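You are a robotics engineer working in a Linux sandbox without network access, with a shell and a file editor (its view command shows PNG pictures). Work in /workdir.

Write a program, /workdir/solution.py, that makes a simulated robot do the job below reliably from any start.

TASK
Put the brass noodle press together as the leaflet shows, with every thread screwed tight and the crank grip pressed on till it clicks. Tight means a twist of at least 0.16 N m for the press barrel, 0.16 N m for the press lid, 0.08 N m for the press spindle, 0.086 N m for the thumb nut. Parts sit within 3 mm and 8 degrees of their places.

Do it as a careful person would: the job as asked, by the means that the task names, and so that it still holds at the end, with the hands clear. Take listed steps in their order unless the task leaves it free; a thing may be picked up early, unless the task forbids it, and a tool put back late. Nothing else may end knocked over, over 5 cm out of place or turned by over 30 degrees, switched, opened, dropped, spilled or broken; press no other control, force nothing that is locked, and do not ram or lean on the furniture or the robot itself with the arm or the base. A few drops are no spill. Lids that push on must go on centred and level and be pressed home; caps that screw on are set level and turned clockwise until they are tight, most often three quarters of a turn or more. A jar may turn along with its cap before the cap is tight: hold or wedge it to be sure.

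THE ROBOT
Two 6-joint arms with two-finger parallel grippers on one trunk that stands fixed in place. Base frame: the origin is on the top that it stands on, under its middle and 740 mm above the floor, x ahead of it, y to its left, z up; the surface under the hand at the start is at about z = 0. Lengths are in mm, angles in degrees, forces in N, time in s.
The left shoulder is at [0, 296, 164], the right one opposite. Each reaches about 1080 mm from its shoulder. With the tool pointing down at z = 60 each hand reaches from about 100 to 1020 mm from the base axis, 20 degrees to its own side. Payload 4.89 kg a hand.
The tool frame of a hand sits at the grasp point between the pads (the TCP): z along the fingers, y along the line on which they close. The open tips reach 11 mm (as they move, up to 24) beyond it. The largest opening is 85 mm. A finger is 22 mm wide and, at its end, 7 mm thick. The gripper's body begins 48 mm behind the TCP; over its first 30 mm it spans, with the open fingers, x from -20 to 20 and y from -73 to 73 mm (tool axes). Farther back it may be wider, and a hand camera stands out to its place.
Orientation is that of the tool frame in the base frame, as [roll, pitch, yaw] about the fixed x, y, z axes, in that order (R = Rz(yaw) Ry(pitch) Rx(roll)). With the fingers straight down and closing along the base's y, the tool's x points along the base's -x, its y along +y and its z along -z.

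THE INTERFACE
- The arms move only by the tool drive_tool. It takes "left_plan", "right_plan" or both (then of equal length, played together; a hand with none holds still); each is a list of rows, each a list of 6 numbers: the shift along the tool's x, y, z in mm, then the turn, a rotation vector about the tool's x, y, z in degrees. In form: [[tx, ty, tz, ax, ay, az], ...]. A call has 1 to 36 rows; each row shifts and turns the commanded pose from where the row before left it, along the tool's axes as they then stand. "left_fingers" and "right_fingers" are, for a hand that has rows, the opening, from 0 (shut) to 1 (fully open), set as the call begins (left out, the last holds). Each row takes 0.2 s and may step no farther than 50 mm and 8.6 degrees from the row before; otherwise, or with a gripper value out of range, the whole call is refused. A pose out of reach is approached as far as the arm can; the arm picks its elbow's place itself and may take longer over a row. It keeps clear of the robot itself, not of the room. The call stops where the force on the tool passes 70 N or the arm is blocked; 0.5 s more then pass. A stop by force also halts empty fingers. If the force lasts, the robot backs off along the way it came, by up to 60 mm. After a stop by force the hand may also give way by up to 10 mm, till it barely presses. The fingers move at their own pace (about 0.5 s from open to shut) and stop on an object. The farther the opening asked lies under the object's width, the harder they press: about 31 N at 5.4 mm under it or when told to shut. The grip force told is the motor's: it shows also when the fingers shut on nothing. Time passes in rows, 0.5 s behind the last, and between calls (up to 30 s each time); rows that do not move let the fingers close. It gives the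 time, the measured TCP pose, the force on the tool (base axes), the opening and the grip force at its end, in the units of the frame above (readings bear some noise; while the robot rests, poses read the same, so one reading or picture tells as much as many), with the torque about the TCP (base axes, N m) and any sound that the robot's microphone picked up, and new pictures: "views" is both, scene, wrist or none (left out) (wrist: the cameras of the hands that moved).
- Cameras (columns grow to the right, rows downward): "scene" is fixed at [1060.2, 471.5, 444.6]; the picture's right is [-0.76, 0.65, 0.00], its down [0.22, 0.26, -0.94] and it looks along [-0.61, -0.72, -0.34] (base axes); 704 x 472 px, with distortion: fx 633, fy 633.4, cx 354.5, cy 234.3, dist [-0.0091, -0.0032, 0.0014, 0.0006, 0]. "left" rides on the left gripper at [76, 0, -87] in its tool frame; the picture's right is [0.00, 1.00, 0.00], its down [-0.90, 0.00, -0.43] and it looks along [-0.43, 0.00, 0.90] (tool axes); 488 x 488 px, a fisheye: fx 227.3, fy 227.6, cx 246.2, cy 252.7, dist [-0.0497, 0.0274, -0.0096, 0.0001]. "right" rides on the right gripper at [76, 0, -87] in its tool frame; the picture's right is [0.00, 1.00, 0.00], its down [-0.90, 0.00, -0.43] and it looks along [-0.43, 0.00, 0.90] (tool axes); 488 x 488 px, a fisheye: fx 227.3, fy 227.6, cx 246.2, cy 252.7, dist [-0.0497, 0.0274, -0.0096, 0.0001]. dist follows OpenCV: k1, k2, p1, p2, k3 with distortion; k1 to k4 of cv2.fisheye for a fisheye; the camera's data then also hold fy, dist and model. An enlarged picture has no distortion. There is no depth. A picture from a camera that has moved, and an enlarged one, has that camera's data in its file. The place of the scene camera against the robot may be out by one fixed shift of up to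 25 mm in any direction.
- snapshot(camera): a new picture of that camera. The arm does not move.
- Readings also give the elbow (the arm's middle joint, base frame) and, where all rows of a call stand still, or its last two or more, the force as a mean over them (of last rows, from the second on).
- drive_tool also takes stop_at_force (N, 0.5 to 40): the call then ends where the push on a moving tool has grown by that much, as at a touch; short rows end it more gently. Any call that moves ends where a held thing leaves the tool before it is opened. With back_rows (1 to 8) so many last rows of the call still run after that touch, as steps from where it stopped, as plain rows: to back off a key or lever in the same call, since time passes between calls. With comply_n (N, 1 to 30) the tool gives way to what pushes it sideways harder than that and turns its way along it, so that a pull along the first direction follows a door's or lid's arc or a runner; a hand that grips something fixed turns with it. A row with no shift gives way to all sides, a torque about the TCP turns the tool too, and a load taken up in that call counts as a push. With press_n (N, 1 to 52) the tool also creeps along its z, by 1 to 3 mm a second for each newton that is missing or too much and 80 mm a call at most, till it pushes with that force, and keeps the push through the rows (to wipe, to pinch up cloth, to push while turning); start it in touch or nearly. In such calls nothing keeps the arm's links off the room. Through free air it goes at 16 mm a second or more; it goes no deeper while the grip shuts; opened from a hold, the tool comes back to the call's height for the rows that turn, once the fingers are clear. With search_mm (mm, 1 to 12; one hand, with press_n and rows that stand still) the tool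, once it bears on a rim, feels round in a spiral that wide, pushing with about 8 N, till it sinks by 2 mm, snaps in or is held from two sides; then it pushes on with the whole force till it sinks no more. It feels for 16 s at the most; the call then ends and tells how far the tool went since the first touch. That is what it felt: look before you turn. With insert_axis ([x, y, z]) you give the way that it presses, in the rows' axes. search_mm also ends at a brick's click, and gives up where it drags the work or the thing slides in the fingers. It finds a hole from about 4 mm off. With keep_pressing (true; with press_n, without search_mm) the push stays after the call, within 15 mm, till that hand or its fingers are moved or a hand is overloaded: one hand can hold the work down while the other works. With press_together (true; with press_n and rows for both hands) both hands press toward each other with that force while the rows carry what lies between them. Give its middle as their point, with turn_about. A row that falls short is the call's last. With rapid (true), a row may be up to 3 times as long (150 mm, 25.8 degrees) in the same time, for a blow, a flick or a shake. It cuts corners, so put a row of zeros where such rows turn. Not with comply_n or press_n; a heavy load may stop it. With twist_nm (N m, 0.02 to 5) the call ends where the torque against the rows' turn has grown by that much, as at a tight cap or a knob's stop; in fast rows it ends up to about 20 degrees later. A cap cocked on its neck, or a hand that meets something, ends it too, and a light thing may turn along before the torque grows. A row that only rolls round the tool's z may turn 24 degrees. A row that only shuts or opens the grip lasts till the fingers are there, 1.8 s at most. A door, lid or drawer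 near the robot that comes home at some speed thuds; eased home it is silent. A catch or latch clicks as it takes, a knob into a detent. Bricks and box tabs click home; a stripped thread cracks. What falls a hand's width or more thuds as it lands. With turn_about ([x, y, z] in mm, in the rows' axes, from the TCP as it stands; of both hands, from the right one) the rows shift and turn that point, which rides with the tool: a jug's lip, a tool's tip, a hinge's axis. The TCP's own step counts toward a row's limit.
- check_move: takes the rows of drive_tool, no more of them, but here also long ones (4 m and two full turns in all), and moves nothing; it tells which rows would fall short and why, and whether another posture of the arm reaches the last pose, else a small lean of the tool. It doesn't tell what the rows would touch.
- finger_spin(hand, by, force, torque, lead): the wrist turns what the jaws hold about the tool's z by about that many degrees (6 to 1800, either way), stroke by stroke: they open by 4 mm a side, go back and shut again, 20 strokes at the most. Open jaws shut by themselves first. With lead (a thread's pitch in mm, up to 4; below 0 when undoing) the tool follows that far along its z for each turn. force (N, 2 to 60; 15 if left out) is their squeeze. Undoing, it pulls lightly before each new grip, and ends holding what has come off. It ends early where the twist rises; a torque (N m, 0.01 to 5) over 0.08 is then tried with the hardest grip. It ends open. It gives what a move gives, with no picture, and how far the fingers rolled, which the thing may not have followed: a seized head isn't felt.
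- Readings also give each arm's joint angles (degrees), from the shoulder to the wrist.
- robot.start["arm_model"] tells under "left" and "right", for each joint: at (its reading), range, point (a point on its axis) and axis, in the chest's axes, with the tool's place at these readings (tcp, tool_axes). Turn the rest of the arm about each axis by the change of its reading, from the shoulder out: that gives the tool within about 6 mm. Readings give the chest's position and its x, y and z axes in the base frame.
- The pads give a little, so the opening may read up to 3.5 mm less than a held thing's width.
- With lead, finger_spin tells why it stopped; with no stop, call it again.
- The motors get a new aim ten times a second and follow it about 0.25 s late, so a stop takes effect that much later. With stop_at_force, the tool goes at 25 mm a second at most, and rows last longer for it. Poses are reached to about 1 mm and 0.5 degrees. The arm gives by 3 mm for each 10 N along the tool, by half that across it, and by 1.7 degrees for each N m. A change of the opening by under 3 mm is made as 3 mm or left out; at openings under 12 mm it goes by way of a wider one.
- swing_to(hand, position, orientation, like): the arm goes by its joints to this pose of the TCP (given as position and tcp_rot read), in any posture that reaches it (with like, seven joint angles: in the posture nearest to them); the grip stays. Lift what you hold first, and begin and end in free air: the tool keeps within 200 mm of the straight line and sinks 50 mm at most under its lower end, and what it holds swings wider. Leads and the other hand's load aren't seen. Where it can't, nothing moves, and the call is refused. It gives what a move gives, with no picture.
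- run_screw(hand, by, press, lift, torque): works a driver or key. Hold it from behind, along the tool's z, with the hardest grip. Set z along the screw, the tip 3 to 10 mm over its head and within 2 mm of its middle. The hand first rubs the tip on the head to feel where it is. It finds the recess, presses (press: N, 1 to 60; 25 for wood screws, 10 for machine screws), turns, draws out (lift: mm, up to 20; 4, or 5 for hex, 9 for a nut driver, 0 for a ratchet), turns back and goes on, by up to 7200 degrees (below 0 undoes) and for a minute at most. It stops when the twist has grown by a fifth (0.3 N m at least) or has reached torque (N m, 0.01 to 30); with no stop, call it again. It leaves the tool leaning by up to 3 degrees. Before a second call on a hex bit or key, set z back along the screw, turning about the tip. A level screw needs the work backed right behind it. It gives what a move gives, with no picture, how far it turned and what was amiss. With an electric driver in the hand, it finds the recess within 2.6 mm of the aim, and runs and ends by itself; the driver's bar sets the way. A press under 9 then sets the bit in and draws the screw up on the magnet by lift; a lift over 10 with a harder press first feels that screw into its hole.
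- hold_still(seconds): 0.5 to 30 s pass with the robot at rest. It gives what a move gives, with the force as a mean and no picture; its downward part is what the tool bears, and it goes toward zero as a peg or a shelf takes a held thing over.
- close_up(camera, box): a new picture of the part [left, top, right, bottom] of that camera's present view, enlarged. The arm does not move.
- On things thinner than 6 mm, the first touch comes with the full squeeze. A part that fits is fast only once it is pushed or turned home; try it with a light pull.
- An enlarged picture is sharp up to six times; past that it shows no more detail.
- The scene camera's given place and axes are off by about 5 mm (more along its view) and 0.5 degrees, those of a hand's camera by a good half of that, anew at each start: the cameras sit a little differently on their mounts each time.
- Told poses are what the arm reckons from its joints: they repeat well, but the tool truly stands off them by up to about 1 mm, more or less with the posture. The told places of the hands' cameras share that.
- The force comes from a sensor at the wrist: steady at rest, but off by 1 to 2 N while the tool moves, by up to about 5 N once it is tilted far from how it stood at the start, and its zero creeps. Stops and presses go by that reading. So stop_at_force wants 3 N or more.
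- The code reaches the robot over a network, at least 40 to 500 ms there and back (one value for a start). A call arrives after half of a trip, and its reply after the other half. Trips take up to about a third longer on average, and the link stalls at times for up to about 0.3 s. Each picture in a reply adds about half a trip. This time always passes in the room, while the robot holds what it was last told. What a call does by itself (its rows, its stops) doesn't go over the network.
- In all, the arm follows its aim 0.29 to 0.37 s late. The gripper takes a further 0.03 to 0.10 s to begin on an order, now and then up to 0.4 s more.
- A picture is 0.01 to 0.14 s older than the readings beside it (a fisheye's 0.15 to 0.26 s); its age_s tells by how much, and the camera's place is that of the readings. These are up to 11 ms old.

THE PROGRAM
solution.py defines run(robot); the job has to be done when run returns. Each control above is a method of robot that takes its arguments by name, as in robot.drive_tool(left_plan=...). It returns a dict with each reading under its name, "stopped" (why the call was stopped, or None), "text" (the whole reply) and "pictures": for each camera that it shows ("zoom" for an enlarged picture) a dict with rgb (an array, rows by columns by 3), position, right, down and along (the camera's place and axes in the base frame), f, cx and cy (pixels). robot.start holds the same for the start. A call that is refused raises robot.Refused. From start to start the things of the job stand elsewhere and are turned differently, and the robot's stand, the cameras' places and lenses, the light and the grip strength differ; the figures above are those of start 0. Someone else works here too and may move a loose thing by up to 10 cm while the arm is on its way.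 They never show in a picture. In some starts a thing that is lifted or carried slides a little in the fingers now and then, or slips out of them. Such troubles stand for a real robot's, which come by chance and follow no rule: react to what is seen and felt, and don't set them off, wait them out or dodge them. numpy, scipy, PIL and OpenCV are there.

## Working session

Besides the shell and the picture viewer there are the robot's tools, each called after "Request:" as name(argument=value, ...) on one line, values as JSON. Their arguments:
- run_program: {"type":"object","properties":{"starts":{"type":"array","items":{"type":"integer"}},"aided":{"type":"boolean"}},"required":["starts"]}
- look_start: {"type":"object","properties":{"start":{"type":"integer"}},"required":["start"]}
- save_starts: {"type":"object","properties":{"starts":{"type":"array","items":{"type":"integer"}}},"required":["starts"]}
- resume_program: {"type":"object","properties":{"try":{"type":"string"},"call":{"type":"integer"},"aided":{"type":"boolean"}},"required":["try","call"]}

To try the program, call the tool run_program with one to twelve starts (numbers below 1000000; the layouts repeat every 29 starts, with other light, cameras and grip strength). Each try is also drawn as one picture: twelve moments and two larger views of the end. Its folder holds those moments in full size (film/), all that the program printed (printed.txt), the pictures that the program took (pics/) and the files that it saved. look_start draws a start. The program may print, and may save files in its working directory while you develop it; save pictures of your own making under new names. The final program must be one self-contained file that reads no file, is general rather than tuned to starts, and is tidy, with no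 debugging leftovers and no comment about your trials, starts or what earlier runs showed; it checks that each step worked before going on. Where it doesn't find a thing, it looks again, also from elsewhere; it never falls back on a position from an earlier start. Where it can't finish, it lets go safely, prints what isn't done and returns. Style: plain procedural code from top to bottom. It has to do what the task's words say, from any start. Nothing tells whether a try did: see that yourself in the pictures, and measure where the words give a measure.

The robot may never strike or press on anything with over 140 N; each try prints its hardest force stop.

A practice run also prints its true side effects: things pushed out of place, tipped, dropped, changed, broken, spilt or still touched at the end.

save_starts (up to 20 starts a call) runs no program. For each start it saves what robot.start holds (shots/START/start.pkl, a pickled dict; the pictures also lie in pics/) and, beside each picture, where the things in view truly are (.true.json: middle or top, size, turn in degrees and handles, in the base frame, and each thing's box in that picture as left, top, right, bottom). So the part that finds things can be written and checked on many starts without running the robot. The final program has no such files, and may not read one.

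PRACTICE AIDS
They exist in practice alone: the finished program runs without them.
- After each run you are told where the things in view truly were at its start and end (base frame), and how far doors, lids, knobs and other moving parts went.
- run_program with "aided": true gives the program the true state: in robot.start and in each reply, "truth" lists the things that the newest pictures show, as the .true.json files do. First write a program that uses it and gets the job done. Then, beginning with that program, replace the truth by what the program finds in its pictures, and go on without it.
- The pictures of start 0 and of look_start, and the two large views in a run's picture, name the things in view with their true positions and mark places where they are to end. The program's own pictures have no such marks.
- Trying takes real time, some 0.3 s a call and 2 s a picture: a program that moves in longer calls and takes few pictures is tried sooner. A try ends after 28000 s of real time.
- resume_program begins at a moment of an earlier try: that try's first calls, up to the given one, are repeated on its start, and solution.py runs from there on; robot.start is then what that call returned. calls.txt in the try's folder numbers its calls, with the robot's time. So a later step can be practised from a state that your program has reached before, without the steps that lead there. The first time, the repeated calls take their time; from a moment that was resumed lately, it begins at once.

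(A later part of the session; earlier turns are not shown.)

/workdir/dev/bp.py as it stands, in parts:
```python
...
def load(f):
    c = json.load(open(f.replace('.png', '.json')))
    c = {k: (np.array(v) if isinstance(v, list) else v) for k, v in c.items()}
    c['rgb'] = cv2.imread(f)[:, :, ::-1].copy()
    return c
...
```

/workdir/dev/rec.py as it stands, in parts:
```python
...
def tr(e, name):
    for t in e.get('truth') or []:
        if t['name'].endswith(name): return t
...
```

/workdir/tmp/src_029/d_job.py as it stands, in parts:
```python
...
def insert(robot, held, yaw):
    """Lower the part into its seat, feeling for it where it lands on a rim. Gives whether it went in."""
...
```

```bash
cd /workdir && cat src/c1_fit.py src/c2_find.py
```

```text
# ---------------------------------------------------------------- fitting a shape to the edges in a picture

def camera_axes(picture):
    return np.column_stack([picture['right'], picture['down'], picture['along']])


def view_of(picture):
    """A picture of the hand camera, placed by the hand's pose at that time and the camera's measured mount."""
    picture = {'fingers': (*measured(), reading('width')), 'edges': {}, **picture}
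    (place, tool, _), (eye, turn) = picture['fingers'], world['mount']
    return dict(picture, position=place + tool @ eye, axes=tool @ turn @ tool.T @ camera_axes(picture))


def view_from(place, tool):
    """The hand camera as it would stand with the hand at this pose."""
    eye, turn = world['mount']
    return dict(world['lens'], position=place + tool @ eye, axes=tool @ turn @ world['lens']['axes'],
                fingers=(place, tool, 85.0))


def snap(robot):
    return view_of(read(robot.snapshot(camera=world['hand']))['pictures'][world['hand']])


def zoom(robot, middle, radius):
    """An enlarged picture of a ball round this point."""
    view = view_from(*measured())
    half = np.clip(radius * scale_of(view, middle), 41, 130)
    u, v = np.clip(pixels(view, middle), half, world['lens']['size'] - half)
    box = [int(round(x)) for x in (u - half, v - half, u + half, v + half)]
    return view_of(read(robot.close_up(camera=world['hand'], box=box))['pictures']['zoom'])


def pixels(view, points):
    d = (points - view['position']) @ view['axes']
    if view.get('model') == 'fisheye':
        off = np.hypot(d[..., 0], d[..., 1]) + 1e-9
        angle = np.arctan2(off, d[..., 2])
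        scale = angle * np.polyval([*view['dist'][::-1], 1], angle ** 2) / off
    else:
        scale = 1 / np.maximum(d[..., 2], 1.0)
    return d[..., :2] * scale[..., None] * [view['f'], view.get('fy', view['f'])] + [view['cx'], view['cy']]


def sample(image, where):
    """The picture's values at these pixels; zero outside."""
    count = where.size // 2
    grid = np.zeros((count // 1000 + 1, 1000, 2), np.float32)
    grid.reshape(-1, 2)[:count] = where.reshape(-1, 2)
    values = cv2.remap(image, grid, None, cv2.INTER_LINEAR).reshape(-1, *image.shape[2:])
    return values[:count].reshape(where.shape[:-1] + image.shape[2:])


def edge_field(image, blur):
    """Per pixel: the doubled angle of the colour gradient as a vector no longer than 1, and the gradient's size."""
    smooth = cv2.GaussianBlur(np.sqrt(image.astype(np.float32) + 10), (0, 0), blur)
    gx, gy = (cv2.Sobel(smooth, cv2.CV_32F, dx, 1 - dx) * blur / 8 for dx in (1, 0))
    c, s = (gx * gx - gy * gy).sum(axis=2), 2 * (gx * gy).sum(axis=2)
    power = np.hypot(c, s)
    return np.dstack([c / (power + FAINT ** 2), s / (power + FAINT ** 2), np.sqrt(power)])


def edges_of(view, blur):
    blur = max(1.0, round(blur * 2) / 2)
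    if blur not in view['edges']:
        view['edges'][blur] = edge_field(view['rgb'], blur)
    return view['edges'][blur]


def solid_of(name):
    """The part's turned body as a table over radius and height, four cells to the mm."""
    shape = SHAPES[name]
    if 'solid' not in shape:
        corners = np.array([(0, shape['profile'][0][1]), *shape['profile'], (0, shape['profile'][-1][1])])
        table = cv2.fillPoly(np.zeros((420, 200), np.uint8), [np.round(4 * corners).astype(np.int32)], 1)
        shape['solid'] = cv2.erode(table, np.ones((3, 3), np.uint8))
    return shape['solid']


def outline(name, pose, view, every=1):
    """Points on the edges of a part that this view shows, and the edges' directions, in the part's own frame."""
    shape, (foot, axes) = SHAPES[name], pose
    axis = np.array(shape.get('axis', [0.0, 0.0, 0.0]))
    eye = (view['position'] - foot) @ axes
    points, ways, lines = [], [], [np.array(ends, float) for ends in shape.get('lines', [])]
    for radius, height in shape.get('rings', []):
        angles = np.linspace(0, 2 * np.pi, int(16 + 2.5 * radius), endpoint=False)
        c, s = np.cos(angles), np.sin(angles)
        points.append(axis + np.c_[radius * c, radius * s, 0 * c + height])
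        ways.append(np.c_[-s, c, 0 * c])
    for (r0, z0), (r1, z1) in shape.get('flanks', []):
        x, y, z = eye - axis
        graze = (r0 + (z - z0) * (r1 - r0) / (z1 - z0)) / np.hypot(x, y)
        for side in (-1, 1) if abs(graze) < 1 else ():
            out = level(np.degrees(np.arctan2(y, x) + side * np.arccos(graze)))
            lines.append(axis + np.array([r0 * out + z0 * UP, r1 * out + z1 * UP]))
    for a, b in lines:
        length = np.linalg.norm(b - a)
        count = int(np.clip(length / 1.5, 3, 30))
        points.append(a + np.outer((np.arange(count) + 0.5) / count, b - a))
        ways.append(np.tile((b - a) / length, (count, 1)))
    points, ways = np.vstack(points)[::every], np.vstack(ways)[::every]
    rays = (eye - points) / np.linalg.norm(eye - points, axis=1, keepdims=True)
    path = points[:, None] + rays[:, None] * np.arange(0.8, 110, 0.8)[:, None]
    hidden = np.zeros(path.shape[:2], bool)
    if 'profile' in shape:
        d = path - axis
        hidden |= sample(solid_of(name), 4 * np.stack([np.hypot(d[..., 0], d[..., 1]), d[..., 2]], -1)) > 0
    if 'block' in shape:
        hidden |= ((path > shape['block'][0]) & (path < shape['block'][1])).all(axis=2)
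    if view['fingers']:
        place, tool, opening = view['fingers']
        x, y, z = np.moveaxis((foot + path @ axes.T - place) @ tool, -1, 0)
        back = tip_reach(opening) + 0.5 - z
        hidden |= (back > 0) & (abs(y) > opening / 2 - 0.5) & (abs(y) < opening / 2 + 9 + 0.4 * back) & (
            abs(x) < np.where(back < 25, 12, 19))
        hidden |= (z < -46) & (abs(x) < 24)
    at = pixels(view, foot + points @ axes.T)
    shown = ~hidden.any(axis=1) & (at.min(axis=1) > 3) & (at.max(axis=1) < len(view['rgb']) - 4)
    return points[shown], ways[shown]


def traced(view, pose, points, ways):
    """Pixels of these outline points and the normals of the outline there."""
    foot, axes = pose
    at, ahead = (pixels(view, foot[..., None, :] + p @ axes.T) for p in (points, points + 0.1 * ways))
    normals = (ahead - at)[..., ::-1] * [1, -1]
    return at, normals / (np.linalg.norm(normals, axis=-1, keepdims=True) + 1e-9)


def agreement(field, normals):
    """How well the edges run along the outline: 1 for a clear edge in line with it."""
    nx, ny = normals[..., 0], normals[..., 1]
    along = field[..., 0] * (nx * nx - ny * ny) + field[..., 1] * 2 * nx * ny
    return np.maximum(along, 0) ** 4 / (np.hypot(field[..., 0], field[..., 1]) ** 3 + 1e-6)


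def scale_of(view, point):
    """Pixels to the mm."""
    return view['f'] / np.linalg.norm(point - view['position'])


def sweep(name, pose, views, shifts, grain):
    """The outline's agreement with the pictures for each of these shifts of a pose."""
    scores, count = 0.0, 1
    for view in views:
        points, ways = outline(name, pose, view, 1 + int(grain))
        if len(points):
            at, normals = traced(view, (pose[0] + shifts, pose[1]), points, ways)
            field = edges_of(view, grain * scale_of(view, pose[0]))
            scores, count = scores + agreement(sample(field, at), normals).sum(axis=1), count + len(points)
    return scores / count + np.zeros(len(shifts))


def nudged(name, pose, change):
    """A pose shifted (mm) and turned (degrees) in its own axes, about the place where it is gripped."""
    pivot = np.array(SHAPES[name].get('pivot', [0, 0, 0]))
    axes = pose[1] @ Rotation.from_rotvec(change[3:], degrees=True).as_matrix()
    return pose[0] + pose[1] @ (change[:3] + pivot) - axes @ pivot, axes


def edge_offsets(view, at, normals, window):
    """How far along each normal the nearest matching edge lies (pixels), and how clear it is."""
    steps = np.arange(-np.ceil(window) - 1, np.ceil(window) + 1.1, 0.5)
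    field = sample(edges_of(view, 1.0), at[:, None] + steps[:, None] * normals[:, None])
    size, clear = field[..., 2], agreement(field, normals[:, None])
    peaks = (size[:, 1:-1] >= size[:, :-2]) & (size[:, 1:-1] > size[:, 2:])
    merit = peaks * (clear * size ** 0.5 * np.exp(-0.5 * (steps / window) ** 2))[:, 1:-1]
    rows, best = np.arange(len(at)), merit.argmax(axis=1) + 1
    a, b, c = size[rows, best - 1], size[rows, best], size[rows, best + 1]
    offsets = steps[best] + np.clip(0.25 * (c - a) / (2 * b - a - c + 1e-9), -0.5, 0.5)
    return offsets, clear[rows, best] * peaks[rows, best - 1]


def settle(name, pose, views, spread):
    """Draw the outline onto the edges, each freedom of the pose held to about its spread (mm, degrees).
    Gives the pose and the share of the outline that lies on edges."""
    spread, change, share = np.array(spread, float), np.zeros(6), 0.0
    for reach in (1.2, 1.0, 0.8, 0.6, 0.45, 0.35, 0.3, 0.3):
        now = nudged(name, pose, change)
        normal, pull, hits = np.eye(6), -change / np.maximum(spread, 1e-9), []
        for view in views:
            points, ways = outline(name, now, view)
            if len(points) < 5:
                continue
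            at, normals = traced(view, now, points, ways)
            window = max(1.2, reach * scale_of(view, now[0]))
            offsets, clear = edge_offsets(view, at, normals, window)
            moved = [traced(view, nudged(name, pose, change + 0.01 * d), points, ways)[0] for d in np.diag(spread)]
            slopes = (100 * (np.array(moved) - at) * normals).sum(axis=2)
            weights = clear / (1 + (2 * offsets / window) ** 2) ** 2 * 150 / (window ** 2 * len(points))
            normal += (slopes * weights) @ slopes.T
            pull += (slopes * weights) @ offsets
            hits += list(clear * (abs(offsets) < window))
        change += spread * np.linalg.solve(normal, pull)
        share = sum(hits) / max(len(hits), 40)
    return nudged(name, pose, change), share


def locate(name, pose, views, span):
    """Find a part within this span of a pose: shifts (mm) and turns (degrees) about its own axes."""
    wide = [2 * s for s in span[:3] if s > 1]
    step = max(0.8, (np.prod(wide) / 1500) ** (1 / max(1, len(wide))))
    ranges = [np.linspace(-s, s, 2 * int(s / d + 0.4) + 1) * (s / d > 0.6) for s, d in zip(span, [step] * 3 + [3] * 3)]
    shifts, turns = (np.stack(np.meshgrid(*part), -1).reshape(-1, 3) for part in (ranges[:3], ranges[3:]))
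    found = []
    for turn in turns:
        turned = nudged(name, pose, np.r_[0, 0, 0, turn])
        scores = sweep(name, turned, views, shifts @ pose[1].T, 0.5 * step)
        found.append((scores.max(), turned[0] + pose[1] @ shifts[scores.argmax()], turned[1]))
    found.sort(key=lambda f: -f[0])
    if step > 1.3:
        return locate(name, found[0][1:], views, np.minimum(span, [1.5 * step] * 3 + [3] * 3))
    return max((settle(name, f[1:], views, span) for f in found[:2]), key=lambda result: result[1])


# ---------------------------------------------------------------- finding things in wide views

def greenness(view):
    """Per pixel: 1 on the board's felt, -1 off it, 0 where it is too dark to tell."""
    if 'green' not in view:
        r, g, b = np.moveaxis(cv2.GaussianBlur(view['rgb'].astype(np.float32), (0, 0), 0.8), 2, 0)
        total = r + g + b
        green = (2 * g - r - b > 0.065 * total) & (g - r > -0.025 * total)
        view['green'] = (np.where(green, 1, -1) * (total > 100)).astype(np.float32)
    return view['green']


def flat_grid(xs, ys, z):
    x, y = np.meshgrid(xs, ys, indexing='ij')
    return np.dstack([x, y, 0 * x + z])


def find_board(views):
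    """The middle and the yaw, but for half a turn, of the rectangle that takes in the most green; or None."""
    best, steps = (0.45, None), np.arange(-700.0, 701, 8)
    grid = flat_grid(steps, steps, BOARD_TOP)
    for yaw in np.arange(0, 180, 2.0):
        points = grid @ spun(yaw).T + [550, 0, 0]
        votes = np.array([sample(greenness(view), pixels(view, points)) for view in views])
        green = np.maximum(votes, 0).sum(axis=0) / np.maximum(abs(votes).sum(axis=0), 1)
        cover = cv2.blur(green, tuple(int(n) for n in BOARD_HALF[::-1] / 4), borderType=cv2.BORDER_CONSTANT)
        if cover.max() > best[0]:
            best = (cover.max(), (points.reshape(-1, 3)[cover.argmax()] * [1, 1, 0], yaw))
    return best[1]


def in_sight(view, points):
    """Whether these points lie well inside the hand camera's picture and clear of the gripper."""
    tool = view['fingers'][1]
    rays = points - view['position']
    rays /= np.linalg.norm(rays, axis=-1, keepdims=True)
    x, y, z = np.moveaxis(rays @ tool, -1, 0)
    behind_hand = (x < -1.5 * z) | ((x < -0.56 * z) & (abs(y) > 0.3 * z))
    return (rays @ view['axes'][:, 2] > 0.4) & (rays[..., 2] < -0.55) & ~behind_hand


def tint_of(view, points):
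    """Mean colour at these points against the felt's: logarithms of red over green, blue over green, and green."""
    felt = np.median(view['rgb'][greenness(view) > 0], axis=0) if (greenness(view) > 0).any() else 100.0
    r, g, b = np.moveaxis(np.log((sample(view['rgb'], pixels(view, points)).mean(axis=-2) + 8) / (felt + 8)), -1, 0)
    return np.stack([r - g, b - g, g], -1)


def sketch(name):
    """For a search from afar: points and directions of a standing part's top edges, and points within them."""
    shape = SHAPES[name]
    if name == 'crank':
        edges = [(np.add(a, t * np.subtract(b, a)), np.subtract(b, a) / np.linalg.norm(np.subtract(b, a)))
                 for a, b in shape['lines'] for t in np.linspace(0.2, 0.8, 2 + int(abs(b[0] - a[0]) / 12))]
        within = [(x, 0, 9) for x in (-8, 10, 25, 40, 55, 69)]
    else:
        edges = [(radius * level(a) + height * UP, level(a + 90)) for radius, height in shape['rings'][:2]
                 for a in np.linspace(0, 360, int(4 + radius), endpoint=False)]
        radius, height = shape['rings'][0]
        within = [0.65 * radius * level(a) + height * UP for a in range(0, 360, 60)]
    return np.array([e[0] for e in edges]), np.array([e[1] for e in edges]), np.array(within, float)


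def likely_poses(name, view):
    """Poses on the board or close beside it at which a wide view shows something like the part, the best first."""
    middle, yaw = world['board']
    grid = flat_grid(*(np.arange(-half - 45, half + 46, 2.5) for half in BOARD_HALF), BOARD_TOP)
    grid[(abs(grid[..., :2]) > BOARD_HALF + 2).any(axis=2), 2] = 0
    feet, (points, ways, within) = middle + grid @ spun(yaw).T, sketch(name)
    scores, turns = np.zeros(feet.shape[:2]), np.zeros(feet.shape[:2])
    for turn in np.arange(yaw, yaw + 360, 6 if name == 'crank' else 360):
        axes = spun(turn)
        cells = np.argwhere(np.ones(scores.shape, bool))
        for point in within @ axes.T:
            tops = feet[tuple(cells.T)] + point
            cells = cells[in_sight(view, tops) & (sample(greenness(view), pixels(view, tops)) < 0.5)]
        if len(cells):
            cells = tuple(cells.T)
            at, normals = traced(view, (feet[cells], axes), points, ways)
            odd = (tint_of(view, feet[cells][:, None] + within @ axes.T) - SHAPES[name]['tint']) / [0.15, 0.25, 0.6]
            score = agreement(sample(edges_of(view, 1.0), at), normals).mean(axis=1)
            score *= 0.25 + 0.75 * np.exp(-0.5 * (odd ** 2).sum(axis=1))
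            turns[cells] = np.where(score > scores[cells], turn, turns[cells])
            scores[cells] = np.maximum(score, scores[cells])
    peaks = np.argwhere((scores == ndimage.maximum_filter(scores, 9)) & (scores > 0.3))
    return [(feet[i, j], spun(turns[i, j]), scores[i, j]) for i, j in sorted(peaks, key=lambda p: -scores[tuple(p)])]


def fit_border(views, images, rim, middle, yaw, stages):
    """Place and yaw at which the images step up most across a rim, given as (point, way inward), and that step.
    Each stage tries shifts up to so far, in steps so long, and seven turns of so many degrees either way."""
    points, inward = (np.array([edge[k] for edge in rim], float) for k in (0, 1))
    for far, step, turn in stages:
        steps = np.arange(-far, far + 1, step)
        spots, tries = flat_grid(steps, steps, 0).reshape(-1, 1, 3) + middle, []
        for angle in yaw + turn * np.arange(-7, 8):
            inner, outer = (spots + (points + s * (1.5 + 0.7 * step) * inward) @ spun(angle).T for s in (1, -1))
            scores = sum((np.clip(sample(image, pixels(view, inner)) - sample(image, pixels(view, outer)), 0, 1)
                          * in_sight(view, outer)).mean(axis=1) for view, image in zip(views, images))
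            tries.append((spots[scores.argmax(), 0], angle, scores.max()))
        middle, yaw, score = max(tries, key=lambda t: t[2])
    return middle, yaw, score


def true_up_board(views):
    """Fit the felt's border closely, and turn the board's frame so that its wooden holders lie where they belong."""
    (x, y), z = BOARD_HALF, BOARD_TOP
    rim = [((t * x, s * y, z), (0, -s, 0)) for s in (-1, 1) for t in np.linspace(-0.95, 0.95, 16)]
    rim += [((s * x, t * y, z), (-s, 0, 0)) for s in (-1, 1) for t in np.linspace(-0.9, 0.9, 8)]
    images = [greenness(view) / 2 for view in views]
    middle, yaw, _ = fit_border(views, images, rim, *world['board'], [(24, 4, 0.7), (4, 1, 0.15)])
    holders = [(130 + a, 70 + b, 40) for a in (-10, 10) for b in (-10, 10)]
    holders += [(a, b, 20) for a in (173, 223) for b in (-93, -67)]
    green = {}
    for angle in (yaw, yaw + 180):
        points = middle + np.array(holders) @ spun(angle).T
        votes = np.concatenate([sample(greenness(v), pixels(v, points))[in_sight(v, points)] for v in views])
        green[angle] = votes.sum() / (len(votes) + 1)
    world['board'] = (middle, wrap(min(green, key=green.get)))


def find_leaflet(views):
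    """Fit the lower part of the leaflet's pale face against the wood round it. Gives whether it showed."""
    slope = np.array([0, 148, 258]) / np.hypot(148, 258)
    rim = [((x, -97, 5), slope) for x in np.linspace(-200, 200, 12)]
    rim += [((side * 210, -97, 5) + s * slope, (-side, 0, 0)) for side in (-1, 1) for s in np.linspace(8, 120, 6)]
    images = [np.float32(3.3 * np.log((view['rgb'][..., 2] + 8.0) / (view['rgb'][..., 0] + 8.0))) for view in views]
    middle, yaw = world['board']
    middle, yaw, score = fit_border(views, images, rim, middle + 320 * level(yaw + 90), yaw, [(100, 5, 2.5), (8, 1, 0.5)])
    log('leaflet', middle, yaw, score)
    if score > 0.5:
        world['leaflet'] = leaflet_points(middle, yaw)
    return score > 0.5
```

```bash
cd /workdir && cat src/c4_lost.py; cat dev/aid.py dev/bd.sh dev/rs.sh; ls dev tmp | head -120; ls -d */ runs/* 2>/dev/null | tail -30
```

```text
# ---------------------------------------------------------------- finding a part that has fallen or been moved

def extent_of(name):
    """Half of the part's largest measure."""
    balls = balls_of(name, (np.zeros(3), np.eye(3)))
    return ((balls[:, :3] + balls[:, 3:]).max(axis=0) - (balls[:, :3] - balls[:, 3:]).min(axis=0)).max() / 2


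def screened(view, points, posts, clouds=()):
    """Whether these points show in line with a post or a cloud of points, or close beside one."""
    rim = np.array([level(a) for a in range(0, 360, 30)])
    bodies = [np.vstack([radius * rim + [x, y, z] for z in (BOARD_TOP, top)]) for x, y, radius, top in posts]
    mask = np.zeros(view['rgb'].shape[:2], np.float32)
    for body in bodies + list(clouds):
        cv2.fillConvexPoly(mask, cv2.convexHull(np.int32(pixels(view, body).clip(-999, 999))), 1)
    return sample(ndimage.maximum_filter(mask, 7), pixels(view, points)) > 0


def newcomers(name, cells, before, after):
    """For a grid of cells: whether two like views show them, and how much it looks as if the part has come there."""
    (middle, yaw), eye = world['board'], before['position']
    behind = eye + (cells - eye) * (eye[2] - BOARD_TOP) / (eye[2] - cells[..., 2:])
    felt = (abs((behind - middle) @ spun(yaw))[..., :2] < BOARD_HALF - 5).all(axis=2)
    vacated = screened(before, cells, world['first posts'])
    shown = in_sight(after, cells) & (~vacated | (felt & ~screened(before, cells, fixtures())))
    shown &= ~screened(after, cells, part_posts(name), [world['leaflet']] if 'leaflet' in world else [])
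    old, new = (tint_of(view, cells[:, :, None]) for view in (before, after))
    old[vacated] = 0
    low, high = ndimage.minimum_filter(old, (3, 3, 1)), ndimage.maximum_filter(old, (3, 3, 1))
    changed = np.maximum(np.maximum(low - new, new - high), 0)[..., :2].sum(axis=2) > 0.1
    changed &= shown & (sample(greenness(after), pixels(after, cells)) < -0.5)
    odd = (new - SHAPES[name]['tint']) / [0.25, 0.4, 0.9]
    return shown, changed / (1 + (odd ** 2).sum(axis=2))


def new_spots(name, pairs, near):
    """Points where the part may have come to lie, by pairs of earlier and present views: the likeliest first."""
    (middle, yaw), size = world['board'], extent_of(name)
    steps = [np.arange(-half - 110, half + 111, 2.0) for half in BOARD_HALF]
    cells = middle + flat_grid(*steps, BOARD_TOP + 3 + 0.3 * PARTS[name]['bulk'][-1][1]) @ spun(yaw).T
    shown, like = np.sum([newcomers(name, cells, *pair) for pair in pairs], axis=0)
    like = ndimage.gaussian_filter(like / (shown + 0.5), size / 4)
    peaks = (like == ndimage.maximum_filter(like, int(size))) & (like > 0.055)
    merits = like[peaks] / (300 + np.linalg.norm((cells[peaks] - near)[:, :2], axis=1))
    log('spots', [(round(m, 2), s.round()) for m, s in sorted(zip(like[peaks], cells[peaks]), key=lambda s: -s[0])])
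    return cells[peaks][np.argsort(-merits)][:3]


def close_viewpoints(spot, earlier):
    """The two poses over a spot that show it best: from near by, from two sides, and not as earlier views did."""
    posts, choices = obstacles(), []
    for height, turn, tilt in product((130, 190, 250), range(-150, 151, 30), (0, 25)):
        yaw = heading_of(spot) + turn
        place = spot - (height - spot[2]) * facing(yaw, tilt)[:, 2]
        ray = place + facing(yaw, tilt) @ world['mount'][0] - spot
        shown = np.clip(sight_gaps(spot[None], spot + ray, posts[posts[:, 3] > 45])[0] / 15, 0.01, 1)
        shown *= min([1] + [np.linalg.norm(view['position'] - spot - ray) / 120 for view in earlier])
        cost = arm_strain(place, yaw, tilt, posts) + hand_strain(place, yaw, tilt, 85, posts) + 0.4 * tilt
        choices.append((ray / (ray @ ray) * shown * np.exp(-cost / 15), (place, yaw, tilt)))
    pair = max(combinations(choices, 2), key=lambda two: np.linalg.norm(np.cross(two[0][0], two[1][0])))
    return sorted((viewpoint for _, viewpoint in pair), key=lambda viewpoint: abs(viewpoint[1] - angles_of()[0]))


def attitudes(name):
    """The ways in which a part may lie, as (yaw, pitch, roll); the spindle doesn't stand on its head."""
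    if name == 'crank':
        slants = [*product((-14, 0, 14), (0, -35, 35, -90, 90, -120, 120)), *product((0, 16), (150, 180, 210))]
        return [(yaw, *slant) for slant in slants for yaw in range(0, 360, 8)]
    return [(yaw, lean, 0) for lean in range(0, 121 if name == 'spindle' else 181, 15)
            for yaw in np.linspace(0, 360, 1 + int(35 * np.sin(np.radians(lean))), endpoint=False)]


def sunk(name, pose):
    """How far a part at this pose would reach into the board or the table."""
    (middle, yaw), base = world['board'], base_of(name, pose)
    on_board = (abs((base - middle) @ spun(yaw))[:2] < BOARD_HALF - extent_of(name)).all()
    return BOARD_TOP * on_board - base[2]


def evidence(name, pose, share, views):
    """A fitted pose counts the more, the more edges it explains, the less bare felt shows within it and the less
    it sinks into the ground."""
    shape = SHAPES['whole ' + name]
    body = [(radius - 1) * level(a) + z * UP for (radius, low), (_, high) in zip(shape['profile'], shape['profile'][1:])
            for z in np.arange(low + 1, high, 3) for a in range(0, 360, 30)]
    body = pose[0] + (np.array(body) + shape.get('axis', 0)) @ pose[1].T
    covered = np.mean([tint_of(view, body[:, None])[:, 0] > 0.05 for view in views])
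    edges = sum(len(outline('whole ' + name, pose, view)[0]) for view in views)
    return edges * (share * covered) ** 3 * np.exp(-max(0, sunk(name, pose) - 3) / 4)


def any_pose(name, spot, views):
    """Fit a part round this spot, whichever way it lies. Gives its pose and the share of its outline that shows."""
    (middle, board_yaw), steps, turned = world['board'], np.arange(-22, 23, 2.0), name != 'crank'
    off_board = (abs((spot - middle) @ spun(board_yaw))[:2] > BOARD_HALF - 25).any()
    shifts = np.vstack([flat_grid(steps, steps, z).reshape(-1, 3) for z in [12, 20, 28] + [0, 6] * int(off_board)])
    tries, span = [], [2, 2, 4, 6, 6, 0] if turned else [2, 2, 3, 9, 6, 3]
    for angles in attitudes(name):
        axes = Rotation.from_euler('ZYX', angles, degrees=True).as_matrix()
        foot = spot * [1, 1, 0] - base_of(name, (np.zeros(3), axes))
        scores = sweep('whole ' + name, (foot, axes), views, shifts, 1.2)
        tries.append((scores.max(), angles[1:], (foot + shifts[scores.argmax()], axes)))
    best = {}
    for _, slant, pose in sorted(tries, key=lambda t: -t[0]):
        best.setdefault(slant, pose)
    fits = [locate('whole ' + name, pose, views, span) for pose in list(best.values())[:13 if turned else 6]]
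    fits.sort(key=lambda fit: evidence(name, *fit, views))
    waist, span = ([0, 0, PARTS[name]['belt'][1]], span) if turned else ([31.1, 0, 4.5], [5, 4, 6, 12, 1.5, 1.5])
    for ((foot, axes), _), flip in product(fits[-3:], [(-1, 1, -1), (-1, -1, 1), (1, -1, -1)][:1 if turned else 3]):
        if 45 < lean_of(axes) < 135 or not turned:
            fits.append(locate('whole ' + name, (foot + (axes - axes * flip) @ waist, axes * flip), views, span))
    return max(fits, key=lambda fit: evidence(name, *fit, views))


def see_fallen(robot, name, spot):
    """Look at a spot from two sides, and if need be from two more. Notes how the part lies there, if it does."""
    views = []
    while name not in places and len(views) < 4:
        for viewpoint in close_viewpoints(spot, views):
            travel(robot, *viewpoint, opening=85, rest=1)
            views.append(zoom(robot, spot, extent_of(name) + 28))
        (foot, axes), share = any_pose(name, spot, views[-2:])
        log('FALLEN', name, base_of(name, (foot, axes)).round(), round(lean_of(axes)), round(share, 2), truth(name) and truth(name)['tilt'])
        if clear_enough('whole ' + name, share) and -35 < sunk(name, (foot, axes)) < 8:
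            places[name] = (foot, axes if lean_of(axes) > 2.5 else spun(yaw_of(axes)))
    return name in places


def search(robot, name):
    """Look for a part that has gone from its place or from the fingers: on its seat, where the board has changed,
    and then everywhere. Gives whether it was found."""
    near, pairs = measured()[0], []
    rise_to(robot, 265)
    if np.linalg.norm((near - world['target'])[:2]) < 90 and see_on_press(robot, name):
        return True
    for viewpoint, before in world['overviews']:
        travel(robot, *viewpoint, opening=85, rest=1)
        pairs.append((before, snap(robot)))
    if not any(see_fallen(robot, name, spot) for spot in new_spots(name, pairs, near)):
        survey(robot)
    return name in places


# ================================================================ development aids
import pickle
RECORD = []
LOG = open('log.txt', 'w')


def log(*a):
    print('%.0f' % state.get('t', 0), *a, file=LOG, flush=True)
    if str(a[0]).isupper():
        print('%.0f' % state.get('t', 0), *[str(x)[:150] for x in a])


def truth(name):
    for t in state.get('truth') or []:
        if t['name'].endswith(name):
            return t


def miss(name, pose):
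    t = truth(name)
    if t is None:
        return None
    c = np.array(t['centre'], float)
    foot = np.r_[c[:2] - (31.3 * level(t['yaw'])[:2] if name == 'crank' else 0), t['foot_top_z'][0]]
    return 'err %s tilt %s' % ((pose[0] - foot).round(1), t['tilt'])


class Recorder:
    def __init__(self, robot):
        self.robot, self.start, self.Refused = robot, robot.start, robot.Refused
        self.tag = ''
        self.keep('start', {}, robot.start)

    def keep(self, method, kw, r):
        e = {k: v for k, v in r.items() if k != 'pictures'}
        e.update(method=method, kw=kw, tag=TAG[-1], pictures={})
        for k, c in (r.get('pictures') or {}).items():
            e['pictures'][k] = dict(c, rgb=cv2.imencode('.png', c['rgb'])[1].tobytes())
        RECORD.append(e)
        extra = [l for l in r['text'].split('\n') if not l.startswith(('t:', 'left_', 'right_', 'chest')) and 'joints allow' not in l]
        if method == 'drive_tool' and (r['stopped'] or extra):
            print('%.0f' % r['t'], '   .', {k: v for k, v in kw.items() if 'plan' not in k}, ' / '.join(extra).replace('; the commanded pose now lies on the row\'s line, as far along as the tool got', '').replace(' (right hand)', '')[:300], file=LOG, flush=True)

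    def __getattr__(self, method):
        def call(**kw):
            kw = {k: v for k, v in kw.items() if v is not None}
            r = getattr(self.robot, method)(**kw)
            self.keep(method, kw, r)
            return r
        return call


TAG = ['']


def tagged(fn):
    def wrapped(*a, **k):
        what = [x if isinstance(x, str) else x['name'] for x in a if isinstance(x, str) or (isinstance(x, dict) and 'name' in x)]
        TAG.append(' '.join([fn.__name__] + what))
        try:
            return fn(*a, **k)
        finally:
            TAG.pop()
    return wrapped


for _n in [n for n in list(globals()) if n.startswith('see_') or n in ('search', 'look_around', 'calibrate', 'survey')]:
    globals()[_n] = tagged(globals()[_n])
_run = run


def run(robot):
    try:
        _run(Recorder(robot))
    except Exception:
        import traceback
        print(traceback.format_exc(), file=LOG, flush=True)
        print('CRASH', traceback.format_exc()[-120:])
    finally:
        pickle.dump(RECORD, open('record.pkl', 'wb'))
#!/bin/bash
cd /workdir; echo "DROPS = '$1'.split(',')" | cat - dev/drop2.py > tmp/hook.py; dev/build.sh dev tmp/hook.py
#!/bin/bash
# summary of recoveries
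for r in /workdir/runs/$1; do echo "== $(basename $r)"; grep -iE "^[0-9]+ (drop|fallen|TURN|NO GRIP|LOST|SURVEY missing \['|NOT|COCKED|CRASH|MOVED)|passed its limit" $r/log.txt | sed -e 's/  */ /g; s/\. / /g; s/\.\]/]/g; s/\[ /[/g' | cut -d' ' -f2- | cut -c1-70 | awk '/^drop/{printf "\n%s", $0; next} {sub(/ (die|barrel|piston|lid|spindle|crank|nut|grip) /," "); printf " | %s", $0}' | cut -c1-${2:-260}; echo; done
dev:
aid.py
base.py
bd.sh
bp.py
build.sh
build_truth.sh
c_truth.py
d_job_old.py
drop.py
drop2.py
e1.py
e10.py
e2.py
e3.py
e4.py
e5.py
e6.py
e7.py
e8.py
e9.py
ep.py
layouts.py
lib.py
mock.py
mont.py
names.py
rec.py
rs.sh
rz.py
sheet.py
sub.py
t_all.py
t_any.py
t_board.py
t_cal.py
t_col.py
t_cost.py
t_dim.py
t_drop.py
t_fall.py
t_fit.py
t_moves.py
t_one.py
t_orth.py
t_ov.py
t_pin.py
t_rig.py
t_rig2.py
t_ring.py
t_sp.py
t_spots2.py
t_spots3.py

tmp:
a.png
a1.txt
a2.txt
b.png
bad_die.png
bad_spindle.png
c.png
cal.pkl
d.png
e.py
ep.png
ep1.png
hook.py
m0.jpg
m12.jpg
m18.jpg
m6.jpg
o1.txt
o2.txt
s.png
s_barrel.png
s_crank.png
s_lid.png
s_nut.png
s_spindle.png
sp.pkl
src_029
src_before_pin
src_before_spots2
src_before_topple
st1.png
st12.png
st3.png
st8.png
sv1.png
sv12.png
sv3.png
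sv8.png
t.py
t1.py
t2.py
t3.py
runs/025_start3
runs/025_start5
runs/026_start10
runs/026_start13
runs/026_start16
runs/026_start3
runs/027_start10
runs/027_start16
runs/027_start17
runs/027_start3
runs/028_start10
runs/028_start16
runs/028_start4
runs/028_start7
runs/029_start32
runs/029_start41
runs/029_start58
runs/029_start62
runs/029_start63
runs/029_start64
runs/029_start65
runs/029_start68
runs/029_start69
runs/029_start71
runs/029_start72
runs/029_start73
shots/
src/
start0/
tmp/
```

```bash
cd /workdir && grep -n -iE "barrel" runs/029_start65/log.txt | head -40; echo; grep -h -E "SLID|LOST|NOT |COCKED|MOVED|NO GRIP" runs/029_*/log.txt | cut -c1-160; echo; for r in runs/0[12]*; do grep -H -E "SLID" $r/log.txt 2>/dev/null; done | cut -c1-140; cat dev/lib.py; cat tmp/t3.py
```

```text
12:27 loose barrel [ 437.8 -412.9   11.5] 0.89 err [ 0.8 -0.9 -0.5] tilt 0
29:77 loose barrel [ 437.5 -412.4   11.9] 0.88 err [ 0.5 -0.4 -0.1] tilt 0
30:82 loose barrel [ 437.7 -412.2   11.9] 0.93 err [ 0.7 -0.2 -0.1] tilt 0
31:82 centre barrel yaw -20 tilt 0 opening 70.0 [ 0.18  0.38 -0.  ]
32:85 taken barrel 0.9 lean 0.1 in tool [-1.900e-01  3.000e-02  8.253e+01]
33:91 SLID barrel [-26.3  -1.    5.1] lean 17.6 0.21 3
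35:97 down barrel [-0.02  0.17  9.17] [1.4, 0.3, -2.0]
36:99 down barrel [0.08 0.19 9.07] [-0.8, 0.1, 4.1]
38:120 stroke barrel 301 True [ 573.3 -163.1   54.3] [-0.6, 0.1, -2.6] -0.01 52.9
39:140 on press barrel [ 8.97 -6.13 -1.62] lean 2.8 0.1
40:140 NOT FAST barrel False None
41:154 on press barrel [7.55 7.09 1.08] lean 12.5 0.11
43:181 FALLEN barrel [670. -20.  12.] 93 0.74 94
44:181 TURN barrel 43 [673. -17.  56.] 39 5 5 70.0
45:218 rest barrel 11.6 [ 470. -305.   56.] 27 5 from 39 5
47:220 LOST barrel putting down [644. -58. 131.]
49:242 FALLEN barrel [669. -21.  12.] 93 0.74 94
50:242 TURN barrel 54 [673. -18.  56.] -142 -5 -5 70.0
51:281 rest barrel 12.7 [ 500. -334.   57.] -142 -5 from -142 -5
53:290 put down barrel [-0.4  1.   1.4] 93
55:316 FALLEN barrel [ 497. -337.   12.] 94 0.79 94
56:316 TURN barrel 11 [ 509. -327.   50.] 38 55 -39 70.0
57:356 rest barrel 3.9 [ 519. -312.   67.] 27 -39 from 38 55
59:364 put down barrel [-0.3  0.5  3.1] 0
60:370 loose barrel [ 529.7 -305.4   11.9] 0.9 err [ 0.7 -0.4 -0.1] tilt 0
61:370 MOVED barrel [ 4.1  2.3 -0.1]
62:372 loose barrel [ 530.1 -305.3   11.9] 0.9 err [ 1.1 -0.3 -0.1] tilt 0
63:376 loose barrel [ 529.9 -305.6   12.2] 0.91 err [ 0.9 -0.6  0.2] tilt 0
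64:376 centre barrel yaw -2 tilt 0 opening 70.0 [-0.03  0.34  0.  ]
65:379 taken barrel 0.9 lean 0.1 in tool [-6.000e-02 -2.400e-01  8.197e+01]
66:384 held barrel [-0.3 -0.1 -0.2] lean 0.6 0.81 1
68:390 down barrel [-0.43  0.88 -0.33] [0.1, 1.7, -4.2]
69:394 stroke barrel 300 True [ 565.8 -159.7   65.5] [-0.3, 0.3, -2.7] 0.01 53.6
70:404 stroke barrel 600 True [ 566.2 -159.5   64.9] [0.1, 4.0, -0.4] 0.0 52.9
72:418 stroke barrel 882 False [ 565.7 -159.8   63.5] [-1.0, 1.7, -0.5] -0.18 54.0
78:432 on press barrel [-0.65 -0.75  0.35] lean 0.1 0.8

450 LOST crank [625. -24. 209.] True
519 SLID crank [ 0.5  0.6 -1.5] lean 3.1 0.79 2
548 LOST nut [591.  44.  61.] True
77 SLID barrel [ 0.2  0.3 -6.8] lean 0.1 0.76 2
366 SLID crank [ 1.5 -0.2 -2. ] lean 1.6 0.82 2
49 MOVED die [ 4.5 -2.2  0.1]
89 SLID barrel [ 0.2  0.  -4.7] lean 0.4 0.82 2
235 LOST spindle [ 618. -278.  151.] True
91 SLID barrel [-26.3  -1.    5.1] lean 17.6 0.21 3
140 NOT FAST barrel False None
220 LOST barrel putting down [644. -58. 131.]
370 MOVED barrel [ 4.1  2.3 -0.1]
360 LOST crank [635.  -0. 200.] True
567 SLID grip [-0.1 -3.6  1.1] lean 6.7 0.75 2

runs/016_start3/log.txt:539 SLID grip [-0.2  0.  -0.3] 2
runs/016_start8/log.txt:63 SLID barrel [-1.7 -0.9 -0.3] 0
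runs/016_start8/log.txt:158 SLID lid [-2.2 -0.4  0.1] 0
runs/016_start8/log.txt:226 SLID spindle [-1.6 -1.5  0.1] 1
runs/016_start8/log.txt:462 SLID grip [-0.  -1.2 -0.1] 2
runs/017_start12/log.txt:223 SLID spindle [-0.9  0.6 -0.2] 3
runs/017_start12/log.txt:330 SLID crank [-0.3 -0.1  2.4] 4
runs/017_start12/log.txt:453 SLID grip [-0.4 -1.2  0.1] 3
runs/017_start18/log.txt:184 SLID piston [ 0.7 -0.8  2.8] 1
runs/017_start18/log.txt:320 SLID spindle [ 0.6 -0.5 -0.2] 4
runs/017_start18/log.txt:442 SLID crank [ 0.2 -0.2  3.1] 4
runs/017_start18/log.txt:478 SLID nut [ 0.4 -0.4  0.4] 3
runs/017_start19/log.txt:217 SLID spindle [ 0.7 -0.6  0.1] 4
runs/017_start19/log.txt:465 SLID grip [ 0.5 -0.5  0.2] 4
runs/017_start5/log.txt:250 SLID spindle [-0.1  0.   0.1] 4
runs/018_start12/log.txt:191 SLID lid [ 0.2  0.2 -6.2] lean 0.2 0.78 2
runs/018_start12/log.txt:411 SLID nut [ 0.2 -0.  -3.5] lean 0.2 0.58 2
runs/019_start34/log.txt:255 SLID spindle [-0.1  0.2 -0.4] lean 0.4 0.5 1
runs/020_start45/log.txt:364 SLID crank [ 1.1  0.4 -1.5] lean 1.0 0.8 2
runs/020_start67/log.txt:234 SLID spindle [ 0.2  1.  -5.3] lean 0.3 0.61 2
runs/020_start70/log.txt:48 SLID die [ 0.3 -0.4 -4.9] lean 0.3 0.93 2
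runs/020_start70/log.txt:305 SLID spindle [ 0.2 -0.3 -3.7] lean 0.5 0.74 2
runs/022_start8/log.txt:566 SLID crank [ 1.1 -0.2 -1.9] lean 0.7 0.83 2
runs/023_start9/log.txt:1266 SLID nut [ 0.1  0.  -2.2] lean 0.9 0.76 2
runs/029_start32/log.txt:519 SLID crank [ 0.5  0.6 -1.5] lean 3.1 0.79 2
runs/029_start58/log.txt:77 SLID barrel [ 0.2  0.3 -6.8] lean 0.1 0.76 2
runs/029_start63/log.txt:366 SLID crank [ 1.5 -0.2 -2. ] lean 1.6 0.82 2
runs/029_start64/log.txt:89 SLID barrel [ 0.2  0.  -4.7] lean 0.4 0.82 2
runs/029_start65/log.txt:91 SLID barrel [-26.3  -1.    5.1] lean 17.6 0.21 3
runs/029_start73/log.txt:567 SLID grip [-0.1 -3.6  1.1] lean 6.7 0.75 2
import sys, os, glob, pickle, numpy as np, cv2
sys.path.insert(0,'/workdir/dev')
from rec import *; from sheet import sheet
def build(*files):
    G={}
    for f in files: exec(compile(open('/workdir/src/'+f).read(), f, 'exec'), G)
    return G
_cache={}
def shots(run):
    """picture entries with the readings that went before"""
    if run not in _cache:
        out=[]; st={}
        for i,e in enumerate(load(run)):
            st={**st, **{k:v for k,v in e.items() if k.startswith(('right_','left_','chest','arm_model','t'))and k not in('truth','tag','text')}}
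            if e.get('pictures'): out.append(dict(st, i=i, tag=e['tag'], method=e['method'], truth=e.get('truth'), pictures=e['pictures']))
        _cache[run]=out
    return _cache[run]
def vw(G,e,key=None):
    G['state'].update({k:v for k,v in e.items() if k!='pictures'}); G['world'].setdefault('hand','right')
    return G['view_of'](pic(e,key))
def draw(G,name,pose,view,col=(0,255,255),im=None):
    im=view['rgb'].copy() if im is None else im
    p,w=G['outline'](name,pose,view)
    if len(p):
        at,n=G['traced'](view,pose,p,w)
        for a in at: cv2.circle(im,(int(a[0]*16),int(a[1]*16)),14,col,-1,cv2.LINE_AA,4)
    return im

def lever0(G,run):
    e=shots(run)[0]; c=pic(e,'right'); G['state'].update({k:v for k,v in e.items() if k!='pictures'}); p,R=G['measured']('right')
    return R.T@(c['position']-p), np.eye(3)

SRC=('a1_head.py','a2_shapes.py','b_motion.py','c1_fit.py','c2_find.py','c3_see.py','d_job.py')
def full(run):
    import re
    G=build(*[f for f in sorted(os.listdir('/workdir/src')) if f.endswith('.py')]); G['log']=lambda *a:None; G['miss']=lambda *a:None
    txt=open(run+'/log.txt').read(); c=np.array(re.search(r'calibrate \[([^\]]*)\]',txt).group(1).split(),float)
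    e0,_=lever0(G,run); W=G['world']; W['hand']='right'
    W['mount']=(e0+c[:3],G['Rotation'].from_rotvec(c[3:6],degrees=True).as_matrix())
    S=shots(run); cam=pic(S[0],'right'); p,tool=G['measured']('right')
    W['lens']=dict(cam,axes=tool.T@G['camera_axes'](cam),size=len(cam['rgb']))
    W['base']={h:np.array(S[0]['chest position'])+S[0]['arm_model'][h]['point'][0] for h in('left','right')}
    W['target']=np.r_[c[6:8],0]; G['places']['stand']=(W['target'],np.eye(3))
    m=re.search(r'board \(array\(\[([^\]]*)\]\), (?:np.float64\()?([-\d.]+)',txt)
    W['board']=(np.array(m.group(1).split(','),float),float(m.group(2)))
    m=re.findall(r'leaflet \[([^\]]*)\] ([-\d.]+)',txt)
    if m: W['leaflet']=G['leaflet_points'](np.array(m[-1][0].split(),float),float(m[-1][1]))
    return G
import sys; sys.path.insert(0,'/workdir/dev')
from lib import *
run='/workdir/runs/'+sys.argv[1]; S=shots(run); t0,t1=float(sys.argv[2]),float(sys.argv[3]); ims=[];labs=[]
for e in S:
    if t0<=e['t']<=t1:
        t=tr(e,sys.argv[4]); ims.append(pic(e)['rgb']); labs.append('%.0f %s'%(e['t'],e['tag']))
        print(round(e['t']),e['tag'],e['right_position'],e['right_tcp_rot'],e['right_width'],t and (t['centre'],t['tilt'],t['foot_top_z']))
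sheet('/workdir/tmp/s.png',ims[:8],4,400,labs)
```

```bash
cd /workdir && python3 tmp/t3.py 029_start65 80 141 barrel; sed -n 30,42p runs/029_start65/log.txt | cut -c1-330; python3 - <<'E'
import sys; sys.path.insert(0,'/workdir/dev')
from lib import *
for i,e in enumerate(load('/workdir/runs/029_start65')):
    if 83<e['t']<125:
        t=tr(e,'barrel') if e.get('truth') else None
        print(i,round(e['t'],1),e['method'],{k:v for k,v in e['kw'].items() if 'plan' not in k},e.get('right_position'),e.get('right_tcp_rot'),e.get('right_width'),e.get('right_wrist_force'),e.get('right_wrist_torque'),t and (t['centre'],t['tilt']))
E
```

```text
82 see_loose barrel [437.5, -412.6, 94.4] [180.0, -0.2, 160.2] 70.6 ([437.0, -412.0, 55.0], 0, [12.0, 97.0])
85 see_taken barrel [438.0, -412.0, 94.5] [180.0, -0.2, 160.2] 54.0 ([437.0, -412.0, 55.0], 0, [12.0, 97.0])
91 see_held barrel [567.2, -160.1, 173.2] [-179.9, 0.5, -16.6] 53.3 ([589.0, -166.0, 126.0], 38, [66.0, 187.0])
136 see_on_press barrel [565.8, -160.7, 197.8] [-179.9, -0.1, -76.6] 85.3 ([670.0, -19.0, 42.0], 94, [-5.0, 89.0])
140 see_on_press barrel [566.1, -159.6, 196.9] [-180.0, -0.1, 103.2] 85.3 ([670.0, -19.0, 42.0], 94, [-5.0, 89.0])
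82 loose barrel [ 437.7 -412.2   11.9] 0.93 err [ 0.7 -0.2 -0.1] tilt 0
82 centre barrel yaw -20 tilt 0 opening 70.0 [ 0.18  0.38 -0.  ]
85 taken barrel 0.9 lean 0.1 in tool [-1.900e-01  3.000e-02  8.253e+01]
91 SLID barrel [-26.3  -1.    5.1] lean 17.6 0.21 3
97    . {'stop_at_force': 4} stopped in row 7: the force on the tool changed by as much as was asked
97 down barrel [-0.02  0.17  9.17] [1.4, 0.3, -2.0]
99 down barrel [0.08 0.19 9.07] [-0.8, 0.1, 4.1]
110    . {'insert_axis': [-0.0, -0.0, 1.0], 'press_n': 8, 'search_mm': 3} the right tool went since the first touch: [4.8, -2.8, -21.6] / stopped in row 5: it sank and bears again, or is held from two sides; the commanded pose is now the measured one
120 stroke barrel 301 True [ 573.3 -163.1   54.3] [-0.6, 0.1, -2.6] -0.01 52.9
140 on press barrel [ 8.97 -6.13 -1.62] lean 2.8 0.1
140 NOT FAST barrel False None
154 on press barrel [7.55 7.09 1.08] lean 12.5 0.11
174 spots [(np.float64(0.21), array([656., -34.,  40.]))]Traceback (most recent call last):
  File "<stdin>", line 4, in <module>
KeyError: 't'
```

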